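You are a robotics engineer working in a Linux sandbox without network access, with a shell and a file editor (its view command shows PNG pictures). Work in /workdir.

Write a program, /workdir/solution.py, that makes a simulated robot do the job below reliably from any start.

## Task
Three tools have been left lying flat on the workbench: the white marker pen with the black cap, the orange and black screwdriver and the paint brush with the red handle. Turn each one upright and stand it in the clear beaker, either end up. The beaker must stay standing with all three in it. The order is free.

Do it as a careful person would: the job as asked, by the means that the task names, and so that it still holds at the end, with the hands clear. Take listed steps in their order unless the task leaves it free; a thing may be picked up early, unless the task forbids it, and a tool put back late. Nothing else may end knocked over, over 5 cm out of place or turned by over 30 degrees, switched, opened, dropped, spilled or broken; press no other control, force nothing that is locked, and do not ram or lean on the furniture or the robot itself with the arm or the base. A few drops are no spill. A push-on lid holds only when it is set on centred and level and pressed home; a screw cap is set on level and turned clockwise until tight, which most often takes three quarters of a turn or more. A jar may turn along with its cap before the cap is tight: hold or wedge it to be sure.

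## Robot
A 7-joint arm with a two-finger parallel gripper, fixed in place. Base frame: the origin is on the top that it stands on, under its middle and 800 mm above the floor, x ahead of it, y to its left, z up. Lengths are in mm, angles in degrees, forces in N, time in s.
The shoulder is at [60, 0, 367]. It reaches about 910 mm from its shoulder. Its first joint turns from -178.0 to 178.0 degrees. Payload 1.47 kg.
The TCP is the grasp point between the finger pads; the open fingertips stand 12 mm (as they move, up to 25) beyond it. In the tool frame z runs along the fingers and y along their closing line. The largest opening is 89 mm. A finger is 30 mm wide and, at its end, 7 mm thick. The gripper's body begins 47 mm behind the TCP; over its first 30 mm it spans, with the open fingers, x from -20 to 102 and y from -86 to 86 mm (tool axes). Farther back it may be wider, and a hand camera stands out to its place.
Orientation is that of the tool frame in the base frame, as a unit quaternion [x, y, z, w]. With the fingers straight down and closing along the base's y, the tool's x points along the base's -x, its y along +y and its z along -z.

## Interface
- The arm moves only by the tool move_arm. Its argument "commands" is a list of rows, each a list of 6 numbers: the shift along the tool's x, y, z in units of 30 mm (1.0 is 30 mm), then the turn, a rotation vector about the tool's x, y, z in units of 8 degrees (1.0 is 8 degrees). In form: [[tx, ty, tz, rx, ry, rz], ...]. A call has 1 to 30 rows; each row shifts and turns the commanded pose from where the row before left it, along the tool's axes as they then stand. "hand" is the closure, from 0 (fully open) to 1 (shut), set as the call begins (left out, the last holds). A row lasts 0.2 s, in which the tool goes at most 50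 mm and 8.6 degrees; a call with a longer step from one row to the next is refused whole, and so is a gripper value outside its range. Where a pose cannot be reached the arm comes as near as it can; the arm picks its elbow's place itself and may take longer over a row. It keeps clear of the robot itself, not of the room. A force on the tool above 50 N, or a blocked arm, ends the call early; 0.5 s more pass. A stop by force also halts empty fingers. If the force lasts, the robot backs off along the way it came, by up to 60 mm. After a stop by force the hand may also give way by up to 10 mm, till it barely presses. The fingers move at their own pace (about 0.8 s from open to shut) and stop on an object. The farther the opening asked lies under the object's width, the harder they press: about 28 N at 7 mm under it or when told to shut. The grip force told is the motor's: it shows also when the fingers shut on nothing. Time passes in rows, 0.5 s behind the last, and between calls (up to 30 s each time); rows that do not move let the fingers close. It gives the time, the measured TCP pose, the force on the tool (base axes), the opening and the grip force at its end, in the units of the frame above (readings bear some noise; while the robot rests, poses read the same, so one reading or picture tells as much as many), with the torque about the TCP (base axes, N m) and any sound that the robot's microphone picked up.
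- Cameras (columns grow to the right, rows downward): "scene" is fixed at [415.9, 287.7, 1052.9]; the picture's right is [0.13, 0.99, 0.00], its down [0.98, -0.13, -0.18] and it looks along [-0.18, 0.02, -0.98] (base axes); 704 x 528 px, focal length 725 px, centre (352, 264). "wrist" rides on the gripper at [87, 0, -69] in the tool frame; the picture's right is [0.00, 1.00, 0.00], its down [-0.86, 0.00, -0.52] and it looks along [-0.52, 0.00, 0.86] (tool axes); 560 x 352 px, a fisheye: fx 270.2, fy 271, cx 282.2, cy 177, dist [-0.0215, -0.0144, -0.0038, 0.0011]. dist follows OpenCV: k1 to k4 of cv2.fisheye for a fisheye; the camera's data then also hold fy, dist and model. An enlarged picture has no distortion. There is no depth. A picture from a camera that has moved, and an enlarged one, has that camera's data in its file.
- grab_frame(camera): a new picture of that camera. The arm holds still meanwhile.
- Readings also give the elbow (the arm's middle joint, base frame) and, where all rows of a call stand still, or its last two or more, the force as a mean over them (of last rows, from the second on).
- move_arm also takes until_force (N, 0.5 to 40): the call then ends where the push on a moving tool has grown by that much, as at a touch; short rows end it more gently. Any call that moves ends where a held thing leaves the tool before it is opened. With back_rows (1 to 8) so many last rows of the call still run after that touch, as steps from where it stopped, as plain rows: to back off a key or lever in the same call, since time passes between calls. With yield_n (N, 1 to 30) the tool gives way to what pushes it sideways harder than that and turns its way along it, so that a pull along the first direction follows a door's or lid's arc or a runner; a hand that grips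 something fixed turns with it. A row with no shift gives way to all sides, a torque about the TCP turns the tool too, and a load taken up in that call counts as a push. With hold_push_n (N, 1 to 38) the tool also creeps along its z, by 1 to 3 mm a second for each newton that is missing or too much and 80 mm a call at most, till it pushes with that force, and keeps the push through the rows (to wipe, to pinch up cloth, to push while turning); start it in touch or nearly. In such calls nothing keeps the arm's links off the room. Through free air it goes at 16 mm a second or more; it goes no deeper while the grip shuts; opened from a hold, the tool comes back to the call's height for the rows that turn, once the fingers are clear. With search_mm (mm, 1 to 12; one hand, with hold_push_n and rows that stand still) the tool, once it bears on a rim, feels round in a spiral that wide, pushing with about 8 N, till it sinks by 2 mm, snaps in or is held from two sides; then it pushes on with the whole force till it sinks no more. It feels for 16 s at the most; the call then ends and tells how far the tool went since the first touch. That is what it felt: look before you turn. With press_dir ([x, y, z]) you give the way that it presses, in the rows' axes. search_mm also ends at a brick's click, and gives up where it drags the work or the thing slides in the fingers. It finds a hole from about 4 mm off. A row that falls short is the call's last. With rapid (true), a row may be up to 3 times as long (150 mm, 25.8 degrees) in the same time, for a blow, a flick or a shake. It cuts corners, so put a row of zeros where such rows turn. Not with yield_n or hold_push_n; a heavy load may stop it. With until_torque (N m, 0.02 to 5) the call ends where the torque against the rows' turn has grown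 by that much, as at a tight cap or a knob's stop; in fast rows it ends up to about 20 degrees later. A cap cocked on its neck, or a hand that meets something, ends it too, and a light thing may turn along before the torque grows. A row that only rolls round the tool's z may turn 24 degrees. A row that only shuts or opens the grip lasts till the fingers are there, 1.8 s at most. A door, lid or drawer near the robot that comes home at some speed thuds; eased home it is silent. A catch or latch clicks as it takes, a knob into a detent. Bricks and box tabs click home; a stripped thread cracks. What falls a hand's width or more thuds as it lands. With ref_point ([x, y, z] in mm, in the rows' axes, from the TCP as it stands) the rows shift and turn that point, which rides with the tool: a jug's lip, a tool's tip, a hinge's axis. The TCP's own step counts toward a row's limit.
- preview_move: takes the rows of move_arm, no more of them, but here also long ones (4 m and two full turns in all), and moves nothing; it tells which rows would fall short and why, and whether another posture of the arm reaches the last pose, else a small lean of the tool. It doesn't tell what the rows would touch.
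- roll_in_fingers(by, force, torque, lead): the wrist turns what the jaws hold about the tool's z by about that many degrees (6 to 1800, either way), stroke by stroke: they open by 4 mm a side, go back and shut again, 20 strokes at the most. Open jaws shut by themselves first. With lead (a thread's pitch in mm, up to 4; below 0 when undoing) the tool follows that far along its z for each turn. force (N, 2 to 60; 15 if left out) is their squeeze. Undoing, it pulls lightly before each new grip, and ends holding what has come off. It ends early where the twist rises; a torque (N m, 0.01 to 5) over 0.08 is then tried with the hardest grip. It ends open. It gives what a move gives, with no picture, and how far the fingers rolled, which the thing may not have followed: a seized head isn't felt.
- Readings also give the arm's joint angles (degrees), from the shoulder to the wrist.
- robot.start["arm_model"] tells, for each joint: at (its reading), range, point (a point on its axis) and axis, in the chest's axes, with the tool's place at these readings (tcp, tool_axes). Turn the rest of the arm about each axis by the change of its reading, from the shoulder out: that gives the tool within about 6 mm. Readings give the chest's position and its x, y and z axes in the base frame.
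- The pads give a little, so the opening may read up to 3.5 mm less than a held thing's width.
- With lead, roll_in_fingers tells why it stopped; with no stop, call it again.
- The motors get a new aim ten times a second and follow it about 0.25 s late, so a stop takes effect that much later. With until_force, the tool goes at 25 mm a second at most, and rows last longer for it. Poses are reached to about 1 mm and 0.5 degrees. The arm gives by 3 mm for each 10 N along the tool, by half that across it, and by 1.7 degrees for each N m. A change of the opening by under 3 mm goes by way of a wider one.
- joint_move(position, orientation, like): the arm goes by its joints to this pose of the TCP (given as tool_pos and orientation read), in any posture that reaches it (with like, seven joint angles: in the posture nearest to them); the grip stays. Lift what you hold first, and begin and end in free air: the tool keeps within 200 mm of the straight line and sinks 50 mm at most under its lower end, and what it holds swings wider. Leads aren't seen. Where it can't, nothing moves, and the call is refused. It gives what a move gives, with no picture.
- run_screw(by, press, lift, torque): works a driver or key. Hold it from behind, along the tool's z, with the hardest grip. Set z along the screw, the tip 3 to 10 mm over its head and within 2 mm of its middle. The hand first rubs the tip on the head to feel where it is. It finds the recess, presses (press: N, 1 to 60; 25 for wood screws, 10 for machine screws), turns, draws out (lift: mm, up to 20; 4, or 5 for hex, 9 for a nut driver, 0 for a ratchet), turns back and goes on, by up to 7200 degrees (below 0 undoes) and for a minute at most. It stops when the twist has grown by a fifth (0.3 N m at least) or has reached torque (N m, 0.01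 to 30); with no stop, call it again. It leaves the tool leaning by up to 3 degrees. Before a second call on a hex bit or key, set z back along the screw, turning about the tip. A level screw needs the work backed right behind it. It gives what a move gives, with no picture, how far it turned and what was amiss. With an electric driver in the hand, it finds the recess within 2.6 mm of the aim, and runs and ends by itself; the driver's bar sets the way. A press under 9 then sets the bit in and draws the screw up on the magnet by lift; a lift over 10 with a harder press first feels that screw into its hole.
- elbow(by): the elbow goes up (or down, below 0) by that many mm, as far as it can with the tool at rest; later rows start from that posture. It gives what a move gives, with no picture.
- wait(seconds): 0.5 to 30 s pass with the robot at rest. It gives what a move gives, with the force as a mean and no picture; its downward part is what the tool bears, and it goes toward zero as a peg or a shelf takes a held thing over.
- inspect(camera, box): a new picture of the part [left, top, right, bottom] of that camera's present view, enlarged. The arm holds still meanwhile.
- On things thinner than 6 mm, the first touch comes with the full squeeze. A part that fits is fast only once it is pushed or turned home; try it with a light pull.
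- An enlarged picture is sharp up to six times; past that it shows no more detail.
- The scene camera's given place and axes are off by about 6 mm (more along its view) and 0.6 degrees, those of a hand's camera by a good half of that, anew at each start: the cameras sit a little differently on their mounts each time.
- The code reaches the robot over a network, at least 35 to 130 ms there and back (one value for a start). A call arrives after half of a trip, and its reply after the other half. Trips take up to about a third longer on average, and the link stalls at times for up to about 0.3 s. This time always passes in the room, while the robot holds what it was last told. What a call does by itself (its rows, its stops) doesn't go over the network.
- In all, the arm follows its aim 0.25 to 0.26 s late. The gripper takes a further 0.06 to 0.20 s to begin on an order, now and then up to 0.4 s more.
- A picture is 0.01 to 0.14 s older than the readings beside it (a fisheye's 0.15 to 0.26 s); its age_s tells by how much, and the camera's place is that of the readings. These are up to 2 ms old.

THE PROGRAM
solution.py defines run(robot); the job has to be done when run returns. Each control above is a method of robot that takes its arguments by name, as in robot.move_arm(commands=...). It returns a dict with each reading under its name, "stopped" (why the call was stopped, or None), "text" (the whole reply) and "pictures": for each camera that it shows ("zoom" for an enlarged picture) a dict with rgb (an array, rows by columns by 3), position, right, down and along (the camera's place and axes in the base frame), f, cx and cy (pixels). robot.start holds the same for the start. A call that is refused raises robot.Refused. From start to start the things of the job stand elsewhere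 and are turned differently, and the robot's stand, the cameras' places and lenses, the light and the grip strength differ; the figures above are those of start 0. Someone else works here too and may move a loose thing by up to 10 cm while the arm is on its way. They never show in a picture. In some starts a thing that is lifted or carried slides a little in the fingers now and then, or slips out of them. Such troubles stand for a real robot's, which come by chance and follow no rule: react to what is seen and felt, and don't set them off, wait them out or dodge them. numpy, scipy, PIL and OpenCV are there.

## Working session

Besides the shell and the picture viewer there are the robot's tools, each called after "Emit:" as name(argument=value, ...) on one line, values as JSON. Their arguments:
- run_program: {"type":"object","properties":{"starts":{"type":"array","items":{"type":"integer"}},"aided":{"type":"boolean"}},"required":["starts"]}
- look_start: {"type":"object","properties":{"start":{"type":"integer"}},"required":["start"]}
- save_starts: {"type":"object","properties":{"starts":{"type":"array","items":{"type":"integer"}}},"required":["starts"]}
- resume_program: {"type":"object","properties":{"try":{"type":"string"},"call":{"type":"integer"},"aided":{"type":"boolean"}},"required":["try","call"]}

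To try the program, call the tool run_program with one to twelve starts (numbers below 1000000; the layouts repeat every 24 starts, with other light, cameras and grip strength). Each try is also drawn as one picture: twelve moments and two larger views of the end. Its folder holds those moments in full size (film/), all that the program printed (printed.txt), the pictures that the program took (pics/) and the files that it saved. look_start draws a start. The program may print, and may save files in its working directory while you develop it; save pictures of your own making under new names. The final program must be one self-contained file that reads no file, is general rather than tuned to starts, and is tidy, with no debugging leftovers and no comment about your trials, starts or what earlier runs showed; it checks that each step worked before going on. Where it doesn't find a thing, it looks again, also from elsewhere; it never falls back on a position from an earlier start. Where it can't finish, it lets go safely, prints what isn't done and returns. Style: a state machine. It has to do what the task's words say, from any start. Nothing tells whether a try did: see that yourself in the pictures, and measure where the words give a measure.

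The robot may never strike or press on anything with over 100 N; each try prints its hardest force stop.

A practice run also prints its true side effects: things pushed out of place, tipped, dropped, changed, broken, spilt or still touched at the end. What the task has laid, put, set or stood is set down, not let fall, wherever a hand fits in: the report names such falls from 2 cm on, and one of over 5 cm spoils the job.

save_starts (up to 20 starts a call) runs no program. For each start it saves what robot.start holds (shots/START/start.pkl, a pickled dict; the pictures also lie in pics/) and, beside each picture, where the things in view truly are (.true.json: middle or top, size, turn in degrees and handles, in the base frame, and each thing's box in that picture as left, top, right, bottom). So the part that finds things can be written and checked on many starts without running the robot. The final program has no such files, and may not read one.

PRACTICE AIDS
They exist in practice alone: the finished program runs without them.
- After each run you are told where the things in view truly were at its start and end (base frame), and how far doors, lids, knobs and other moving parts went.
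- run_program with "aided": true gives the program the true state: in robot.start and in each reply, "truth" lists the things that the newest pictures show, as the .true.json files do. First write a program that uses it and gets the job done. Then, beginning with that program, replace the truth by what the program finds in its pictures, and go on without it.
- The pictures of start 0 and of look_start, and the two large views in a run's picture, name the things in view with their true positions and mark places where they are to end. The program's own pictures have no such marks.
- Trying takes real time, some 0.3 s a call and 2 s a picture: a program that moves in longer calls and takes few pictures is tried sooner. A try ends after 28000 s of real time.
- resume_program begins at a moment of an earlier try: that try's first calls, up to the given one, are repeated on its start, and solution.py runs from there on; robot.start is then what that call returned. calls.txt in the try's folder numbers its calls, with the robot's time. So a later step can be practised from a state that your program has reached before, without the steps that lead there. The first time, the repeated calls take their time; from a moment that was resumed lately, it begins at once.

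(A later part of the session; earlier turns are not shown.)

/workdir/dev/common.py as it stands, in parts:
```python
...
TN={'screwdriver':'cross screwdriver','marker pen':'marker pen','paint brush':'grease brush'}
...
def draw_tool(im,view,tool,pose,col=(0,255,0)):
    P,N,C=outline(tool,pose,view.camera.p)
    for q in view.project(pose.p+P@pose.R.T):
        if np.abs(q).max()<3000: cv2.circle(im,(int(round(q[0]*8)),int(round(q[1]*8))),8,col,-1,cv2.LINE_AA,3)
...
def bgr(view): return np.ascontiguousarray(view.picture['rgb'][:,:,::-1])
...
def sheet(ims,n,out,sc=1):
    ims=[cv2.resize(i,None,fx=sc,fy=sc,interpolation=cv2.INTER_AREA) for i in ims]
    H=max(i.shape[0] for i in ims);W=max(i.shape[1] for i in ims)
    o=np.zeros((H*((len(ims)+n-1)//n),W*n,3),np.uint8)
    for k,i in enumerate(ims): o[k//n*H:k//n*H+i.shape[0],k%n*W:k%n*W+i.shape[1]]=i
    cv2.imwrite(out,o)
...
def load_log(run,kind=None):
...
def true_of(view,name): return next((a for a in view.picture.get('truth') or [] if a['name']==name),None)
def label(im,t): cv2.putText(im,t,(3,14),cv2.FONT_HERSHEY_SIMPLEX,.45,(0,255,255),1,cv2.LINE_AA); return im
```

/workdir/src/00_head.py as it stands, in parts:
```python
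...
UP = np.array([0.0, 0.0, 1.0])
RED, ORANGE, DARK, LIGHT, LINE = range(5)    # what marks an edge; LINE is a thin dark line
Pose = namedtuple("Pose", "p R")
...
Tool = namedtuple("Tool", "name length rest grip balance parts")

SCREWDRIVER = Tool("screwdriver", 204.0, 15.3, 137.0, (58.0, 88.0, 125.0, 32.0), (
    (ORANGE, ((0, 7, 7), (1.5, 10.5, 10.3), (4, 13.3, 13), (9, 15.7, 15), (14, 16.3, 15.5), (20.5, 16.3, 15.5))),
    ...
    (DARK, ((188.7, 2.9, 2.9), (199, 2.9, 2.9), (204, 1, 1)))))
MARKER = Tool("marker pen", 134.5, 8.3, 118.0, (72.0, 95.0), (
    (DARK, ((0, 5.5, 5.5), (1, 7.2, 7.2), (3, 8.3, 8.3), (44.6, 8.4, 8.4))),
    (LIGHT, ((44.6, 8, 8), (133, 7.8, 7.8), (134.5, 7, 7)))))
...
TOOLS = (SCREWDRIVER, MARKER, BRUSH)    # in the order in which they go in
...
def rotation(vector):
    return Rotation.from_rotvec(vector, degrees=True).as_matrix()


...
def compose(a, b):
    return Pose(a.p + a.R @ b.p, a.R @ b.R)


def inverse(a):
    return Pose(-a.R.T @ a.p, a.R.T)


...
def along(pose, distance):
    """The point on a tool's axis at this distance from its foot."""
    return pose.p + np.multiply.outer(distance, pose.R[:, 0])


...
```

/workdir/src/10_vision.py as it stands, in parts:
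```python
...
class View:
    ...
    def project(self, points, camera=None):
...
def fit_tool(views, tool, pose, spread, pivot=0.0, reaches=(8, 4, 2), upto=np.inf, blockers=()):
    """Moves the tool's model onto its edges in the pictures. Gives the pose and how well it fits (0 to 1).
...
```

```bash
cd /workdir; cat > dev/t_held.py <<'E'
exec(open('/workdir/dev/common.py').read())
C=pickle.load(open('dev/corr.pkl','rb')); tool=TOOLS[int(sys.argv[1])]
ims=[]
for run,c in C.items():
    L=[e for e in load_log(run,'held') if e['tool']==tool.name]
    held0=Pose(*L[0]['prior'])
    for e in L:
        v=e['views'][0]; v.camera=compose(v.nominal,Pose(c[:3],rotation(c[3:]))); hand=Pose(*e['hand'])
        grip=(-held0.R.T@held0.p)[0]
        pose,q=fit_tool([v],tool,compose(hand,held0),(8,.7,2,0,6,1),grip,(12,6,3,2),grip-12)
        d=compose(inverse(compose(hand,held0)),pose); t=true_of(v,TN[tool.name])
        cc=along(pose,75.5 if tool is MARKER else tool.length/2); tilt=np.degrees(np.arcsin(np.clip(pose.R[2,0],-1,1)))
        print(v.file[5:15],v.file[-13:-9],'q %.2f'%q,'foot',d.p,'turn',Rotation.from_matrix(d.R).as_rotvec(degrees=True),'| err(tool axes)',None if t is None else pose.R.T@(cc-t['centre']),'tilt %.1f true %s'%(tilt,t and (t['tilt']-90 if tool is MARKER else t['tilt'])))
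        im=bgr(v); draw_tool(im,v,tool,pose); ims.append(label(im,v.file[5:15]+v.file[-13:-9]))
sheet(ims[:12],4,'dev/t.png',.55)
E
python dev/t_held.py 1; python dev/t_held.py 2; python dev/t_held.py 0
```

```text
008_start0 /126 q 0.75 foot [-1.81 -0.38 -0.28] turn [-0.    0.38 -0.41] | err(tool axes) [-1.02 -0.23 -0.67] tilt -0.2 true 1
008_start0 /129 q 0.82 foot [-0.16 -0.1  -0.09] turn [ 0.   -1.1   0.18] | err(tool axes) [1.14 0.25 0.73] tilt 87.2 true 88
008_start0 /133 q 0.81 foot [-0.23  0.1   0.47] turn [ 0.   -0.75  0.27] | err(tool axes) [1.15 0.28 1.3 ] tilt 88.3 true 89
008_start0 /139 q 0.75 foot [ 1.19 -1.47  2.67] turn [ 0.   -0.61  1.34] | err(tool axes) [1.86 0.24 2.98] tilt 89.3 true 90
008_start3 /115 q 0.95 foot [ 1.45 -0.05  1.79] turn [-0.   -0.88  0.45] | err(tool axes) [1.28 0.83 3.02] tilt 0.9 true 0
008_start3 /118 q 0.89 foot [ 0.58 -0.05  1.9 ] turn [ 0.    0.08 -0.06] | err(tool axes) [0.39 0.41 1.43] tilt 89.2 true 89
008_start3 /122 q 0.93 foot [ 0.33 -0.31  2.14] turn [-0.    0.01  0.25] | err(tool axes) [ 1.32 -0.07  1.89] tilt 87.6 true 88
008_start3 /130 q 0.84 foot [1.23 0.29 3.57] turn [0.   0.08 0.06] | err(tool axes) [ 1.18 -0.06  3.09] tilt 85.7 true 86
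008_start4 /098 q 0.69 foot [-0.19  0.06 -0.88] turn [ 0.   -0.2  -0.68] | err(tool axes) [ 0.03 -0.67 -0.55] tilt 0.3 true 0
008_start4 /102 q 0.85 foot [ 1.15 -0.25 -0.4 ] turn [-0.   -1.1   0.53] | err(tool axes) [1.13 0.37 1.56] tilt 87.7 true 89
008_start4 /105 q 0.92 foot [ 1.51 -1.09  1.1 ] turn [-0.  -1.   0.9] | err(tool axes) [1.96 0.16 3.27] tilt 87.3 true 88
008_start4 /114 q 0.69 foot [ 1.62 -0.56  1.65] turn [-0.   -0.83  0.37] | err(tool axes) [1.45 0.1  3.09] tilt 88.1 true 88
008_start8 /083 q 0.69 foot [ 0.16 -0.37 -0.13] turn [ 0.    0.53 -0.33] | err(tool axes) [-1.11 -0.21 -0.83] tilt -0.4 true 0
008_start8 /087 q 0.83 foot [ 1.45 -1.08  0.88] turn [-0.    0.11  0.55] | err(tool axes) [0.61 0.09 0.47] tilt 88.1 true 88
008_start8 /090 q 0.81 foot [ 1.69 -0.89  0.62] turn [ 0.  -0.4  0.5] | err(tool axes) [ 0.36 -0.2   0.61] tilt 88.0 true 88
008_start8 /099 q 0.78 foot [ 1.19 -2.89  0.33] turn [ 0.   -0.84  2.02] | err(tool axes) [ 0.86 -0.03  1.21] tilt 87.1 true 87
008_start0 /169 q 0.99 foot [ 0.28 -0.67 -0.53] turn [ 0.   -0.24 -0.15] | err(tool axes) [-4.2  -0.8   0.25] tilt 0.2 true 0
008_start0 /174 q 1.00 foot [ 0.23  1.93 -2.45] turn [-0.   -0.86 -0.37] | err(tool axes) [-3.81  0.52 -0.24] tilt 89.3 true 90
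008_start0 /177 q 1.00 foot [ 0.28  2.15 -1.26] turn [-0.   -0.2  -0.46] | err(tool axes) [-3.62  1.04 -0.23] tilt 88.0 true 88
008_start0 /186 q 0.95 foot [ 0.78  2.08 -1.43] turn [-0.   -0.73 -0.39] | err(tool axes) [-3.37  1.12  0.52] tilt 89.3 true 89
008_start3 /162 q 0.99 foot [-1.01 -0.11  0.1 ] turn [ 0.  -0.2 -0.4] | err(tool axes) [-3.3  -1.09  0.49] tilt 0.3 true 0
008_start3 /167 q 1.00 foot [-1.39  1.62 -1.06] turn [-0.   -0.78 -0.55] | err(tool axes) [-3.88  0.65  0.57] tilt 89.8 true 89
008_start3 /170 q 1.00 foot [-1.48  1.78 -0.62] turn [ 0.   -0.68 -0.58] | err(tool axes) [-2.88  0.83  1.43] tilt 85.9 true 86
008_start3 /178 q 0.97 foot [-1.68  1.73 -0.95] turn [ 0.   -0.95 -0.48] | err(tool axes) [-3.52  0.53  0.6 ] tilt 85.8 true 85
008_start4 /146 q 1.00 foot [ 0.38 -0.38  0.08] turn [-0.   -0.33 -0.11] | err(tool axes) [-3.7  -0.96  1.05] tilt 0.4 true 1
008_start4 /150 q 1.00 foot [ 0.28 -0.3  -2.59] turn [ 0.   -0.95 -0.08] | err(tool axes) [-4.29 -0.33 -0.62] tilt 89.8 true 89
008_start4 /153 q 0.84 foot [-0.01 -0.38 -1.71] turn [-0.   -0.39 -0.11] | err(tool axes) [-4.37 -0.32 -0.95] tilt 88.2 true 88
008_start4 /161 q 0.97 foot [ 0.33 -0.69 -2.13] turn [-0.   -0.8  -0.04] | err(tool axes) [-3.56 -0.46 -0.68] tilt 89.0 true 89
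008_start8 /153 q 1.00 foot [ 1.29 -0.14  0.74] turn [-0.    0.62  0.32] | err(tool axes) [-3.91  0.45 -0.32] tilt -0.6 true 0
008_start8 /157 q 1.00 foot [ 1.59 -0.39 -1.83] turn [ 0.   -0.33  0.36] | err(tool axes) [-3.28  0.54 -1.1 ] tilt 89.8 true 90
008_start8 /160 q 1.00 foot [ 1.04 -0.07 -0.21] turn [-0.    0.17  0.19] | err(tool axes) [-3.51 -0.03 -0.54] tilt 88.5 true 88
008_start8 /168 q 0.95 foot [ 1.24 -0.4  -1.86] turn [ 0.   -0.55  0.33] | err(tool axes) [-3.36  0.6  -0.96] tilt 89.4 true 89
008_start0 /074 q 0.83 foot [  3.11   0.65 -34.11] turn [  0.   -13.79  -0.32] | err(tool axes) [-1.66  2.17  2.25] tilt 13.6 true 36
008_start0 /079 q 0.83 foot [  5.35   2.03 -37.33] turn [  0.   -15.59  -0.67] | err(tool axes) [-1.01  3.19  1.87] tilt 88.1 true 93
008_start0 /083 q 0.86 foot [  5.57   2.08 -34.82] turn [  0.   -14.9   -0.58] | err(tool axes) [0.44 2.73 3.06] tilt 89.7 true 92
008_start0 /091 q 0.46 foot [ 5.12 -1.1  11.35] turn [-0.    5.76  0.53] | err(tool axes) [ 0.71  2.12 12.7 ] tilt 68.0 true 91
008_start3 /035 q 0.90 foot [-1.39 -0.61  1.45] turn [-0.    2.26 -0.12] | err(tool axes) [-3.84 -1.24 -3.1 ] tilt -2.4 true 2
008_start3 /040 q 0.83 foot [-0.35  1.3   1.72] turn [ 0.    1.55 -0.3 ] | err(tool axes) [-2.28  0.56 -1.95] tilt 88.6 true 93
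008_start3 /044 q 0.84 foot [-0.64  1.1   1.87] turn [-0.    1.57 -0.26] | err(tool axes) [-2.37  0.38 -0.85] tilt 88.2 true 93
008_start3 /053 q 0.81 foot [-0.36  1.39  2.61] turn [-0.    2.12 -0.37] | err(tool axes) [-2.74  0.69 -1.75] tilt 88.8 true 93
008_start4 /048 q 0.83 foot [-2.49 -0.27  0.03] turn [-0.    2.17  0.38] | err(tool axes) [-4.43 -0.25  3.43] tilt -2.2 true 161
008_start4 /053 q 0.82 foot [-1.67 -1.27  2.23] turn [0.   2.54 0.37] | err(tool axes) [-3.35 -1.48  5.67] tilt 89.1 true 93
008_start4 /057 q 0.73 foot [-0.97 -0.97 -0.65] turn [0.   1.17 0.32] | err(tool axes) [-2.07 -0.67  5.56] tilt 88.0 true 94
008_start4 /065 q 0.80 foot [-1.43 -1.38  0.54] turn [-0.    2.55  0.65] | err(tool axes) [-3.31 -0.97  3.68] tilt 89.5 true 94
008_start8 /036 q 0.93 foot [-0.61 -0.17 -4.46] turn [ 0.   -0.24 -0.33] | err(tool axes) [-3.12 -0.89 -2.41] tilt 0.3 true 3
008_start8 /040 q 0.87 foot [ 0.26  0.02 -8.39] turn [ 0.   -2.32 -0.23] | err(tool axes) [-2.96 -0.46 -2.09] tilt 86.8 true 94
008_start8 /044 q 0.84 foot [ 0.46  0.99 -7.96] turn [ 0.   -2.74 -0.37] | err(tool axes) [-1.99  0.46 -1.16] tilt 89.7 true 91
008_start8 /050 q 0.80 foot [ 0.39  0.84 -7.05] turn [-0.   -1.78 -0.32] | err(tool axes) [-2.77  0.24 -1.71] tilt 88.5 true 90
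```

View /workdir/dev/t.png

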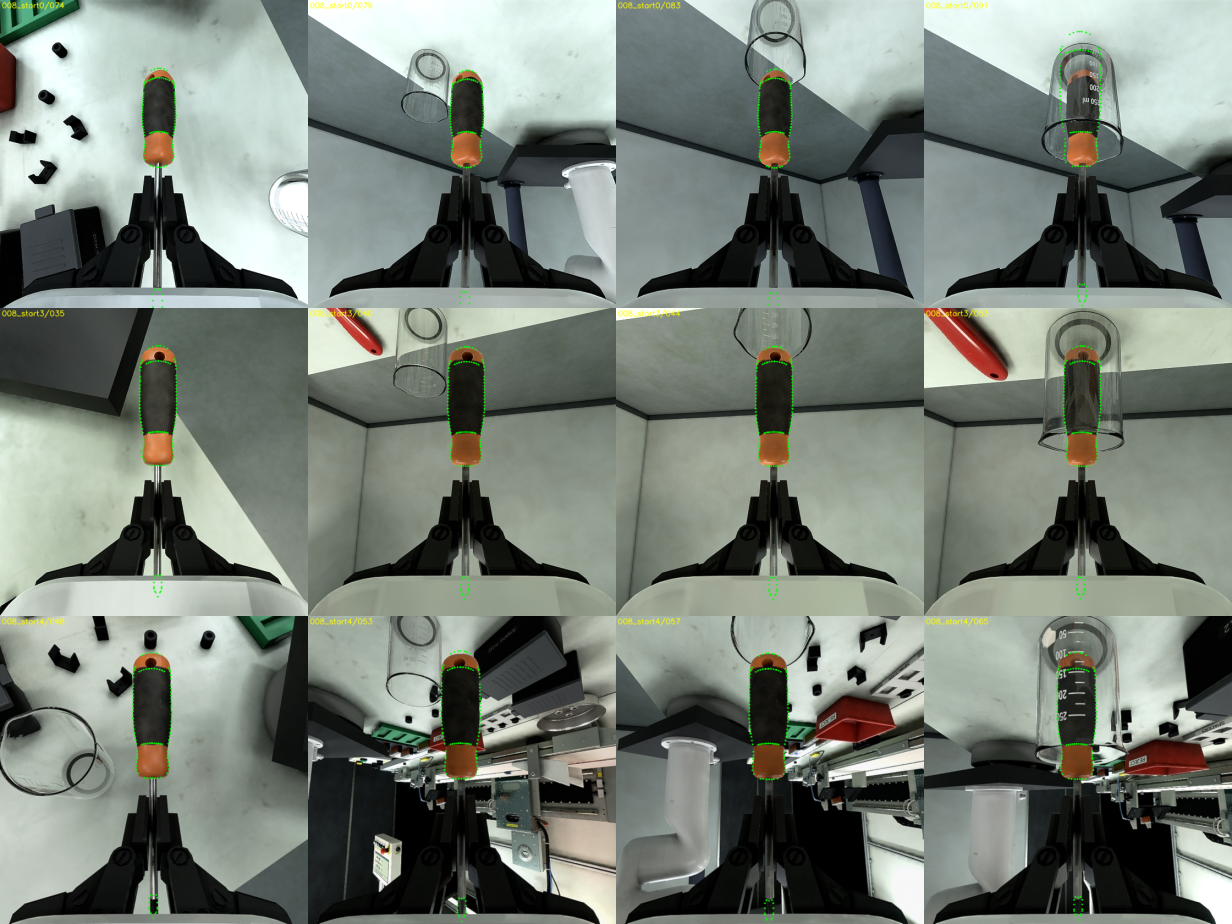

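```bash
cd /workdir; python - <<'E'
p='src/00_head.py'; s=open(p).read()
a=s.index('SCREWDRIVER = Tool('); b=s.index('MARKER = Tool(')
s=s[:a]+'''SCREWDRIVER = Tool("screwdriver", 204.0, 15.3, 136.0, (57.0, 87.0, 124.0, 32.0), (
    (ORANGE, ((0, 7, 7), (1.2, 10.5, 10.3), (3.5, 13.6, 13.2), (8, 15.8, 15), (13, 16.3, 15.5), (18.3, 16.3, 15.5))),
    (DARK, ((18.3, 16.3, 15.5), (54, 16.2, 15.5), (67, 14.8, 14.3), (79, 12.4, 12.4))),
    (ORANGE, ((79, 12.4, 12.4), (87, 12.3, 12.3), (97, 13, 13), (101, 11.3, 11.3), (102.8, 8, 8))),
    (None, ((102.8, 2.9, 2.9), (187.5, 2.9, 2.9))),
    (DARK, ((187.5, 2.9, 2.9), (198, 2.9, 2.9), (204, 1, 1)))))
'''+s[b:]
open(p,'w').write(s)
E
python dev/t_held.py 0
cat > dev/t_see.py <<'E'
exec(open('/workdir/dev/common.py').read())
ims=[];seen=set()
for run in sys.argv[1:]:
  for e in load_log(run,'standing'):
    for v in e['views']:
      if v.file in seen: continue
      seen.add(v.file)
      b=e['beaker']; c=v.project(b+80*UP); r=105*v.picture['f']/np.linalg.norm(v.camera.p-b-80*UP)
      k=150/r; M=np.array([[k,0,100-k*c[0]],[0,k,150-k*c[1]]])
      im=cv2.warpAffine(bgr(v),M,(200,300),flags=cv2.INTER_CUBIC)
      ims.append(label(np.ascontiguousarray(im[::-1,::-1]),v.file[9:15]+v.file[-13:-9]))
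sheet(ims,8,'dev/t.png')
E
python dev/t_see.py runs/008_start{0,3,4,8}
```

```text
008_start0 /074 q 0.87 foot [  4.57   0.62 -35.28] turn [  0.   -14.76  -0.3 ] | err(tool axes) [-0.49  2.18  2.49] tilt 14.5 true 36
008_start0 /079 q 0.85 foot [  6.37   1.98 -36.83] turn [  0.   -15.56  -0.63] | err(tool axes) [0.11 3.22 2.  ] tilt 88.1 true 93
008_start0 /083 q 0.92 foot [  6.82   2.07 -35.69] turn [  0.   -15.55  -0.58] | err(tool axes) [1.46 2.73 3.04] tilt 89.5 true 92
008_start0 /091 q 0.46 foot [ 5.98 -1.29  9.22] turn [-0.    4.81  0.68] | err(tool axes) [ 1.97  2.2  12.33] tilt 68.9 true 91
008_start3 /035 q 0.92 foot [-0.3  -0.57  1.33] turn [ 0.    2.25 -0.17] | err(tool axes) [-2.74 -1.27 -3.17] tilt -2.3 true 2
008_start3 /040 q 0.87 foot [0.78 1.29 1.93] turn [-0.    1.63 -0.31] | err(tool axes) [-1.15  0.55 -1.86] tilt 88.7 true 93
008_start3 /044 q 0.88 foot [0.47 1.07 1.91] turn [ 0.    1.6  -0.24] | err(tool axes) [-1.26  0.37 -0.85] tilt 88.2 true 93
008_start3 /053 q 0.89 foot [0.8  1.32 3.14] turn [ 0.    2.29 -0.32] | err(tool axes) [-1.6   0.71 -1.48] tilt 88.9 true 93
008_start4 /048 q 0.90 foot [-1.32 -0.25  0.45] turn [-0.    2.24  0.38] | err(tool axes) [-3.28 -0.24  3.77] tilt -2.3 true 161
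008_start4 /053 q 0.87 foot [-0.69 -1.34  0.33] turn [0.   1.65 0.39] | err(tool axes) [-2.22 -1.51  5.44] tilt 88.2 true 93
008_start4 /057 q 0.79 foot [ 0.21 -0.85 -0.09] turn [-0.    1.24  0.25] | err(tool axes) [-0.91 -0.69  6.02] tilt 88.1 true 94
008_start4 /065 q 0.88 foot [-0.22 -1.32  1.17] turn [-0.    2.54  0.63] | err(tool axes) [-2.12 -0.97  4.36] tilt 89.5 true 94
008_start8 /036 q 0.92 foot [ 0.45 -0.17 -5.23] turn [-0.   -0.52 -0.34] | err(tool axes) [-2.08 -0.89 -2.68] tilt 0.6 true 3
008_start8 /040 q 0.89 foot [ 1.21  0.15 -8.75] turn [-0.   -2.22 -0.32] | err(tool axes) [-2.02 -0.49 -2.66] tilt 86.9 true 94
008_start8 /044 q 0.87 foot [ 1.52  1.   -8.36] turn [ 0.   -2.82 -0.37] | err(tool axes) [-0.95  0.47 -1.46] tilt 89.7 true 91
008_start8 /050 q 0.85 foot [ 1.58  0.91 -6.42] turn [-0.   -1.69 -0.35] | err(tool axes) [-1.56  0.27 -1.29] tilt 88.4 true 90
```

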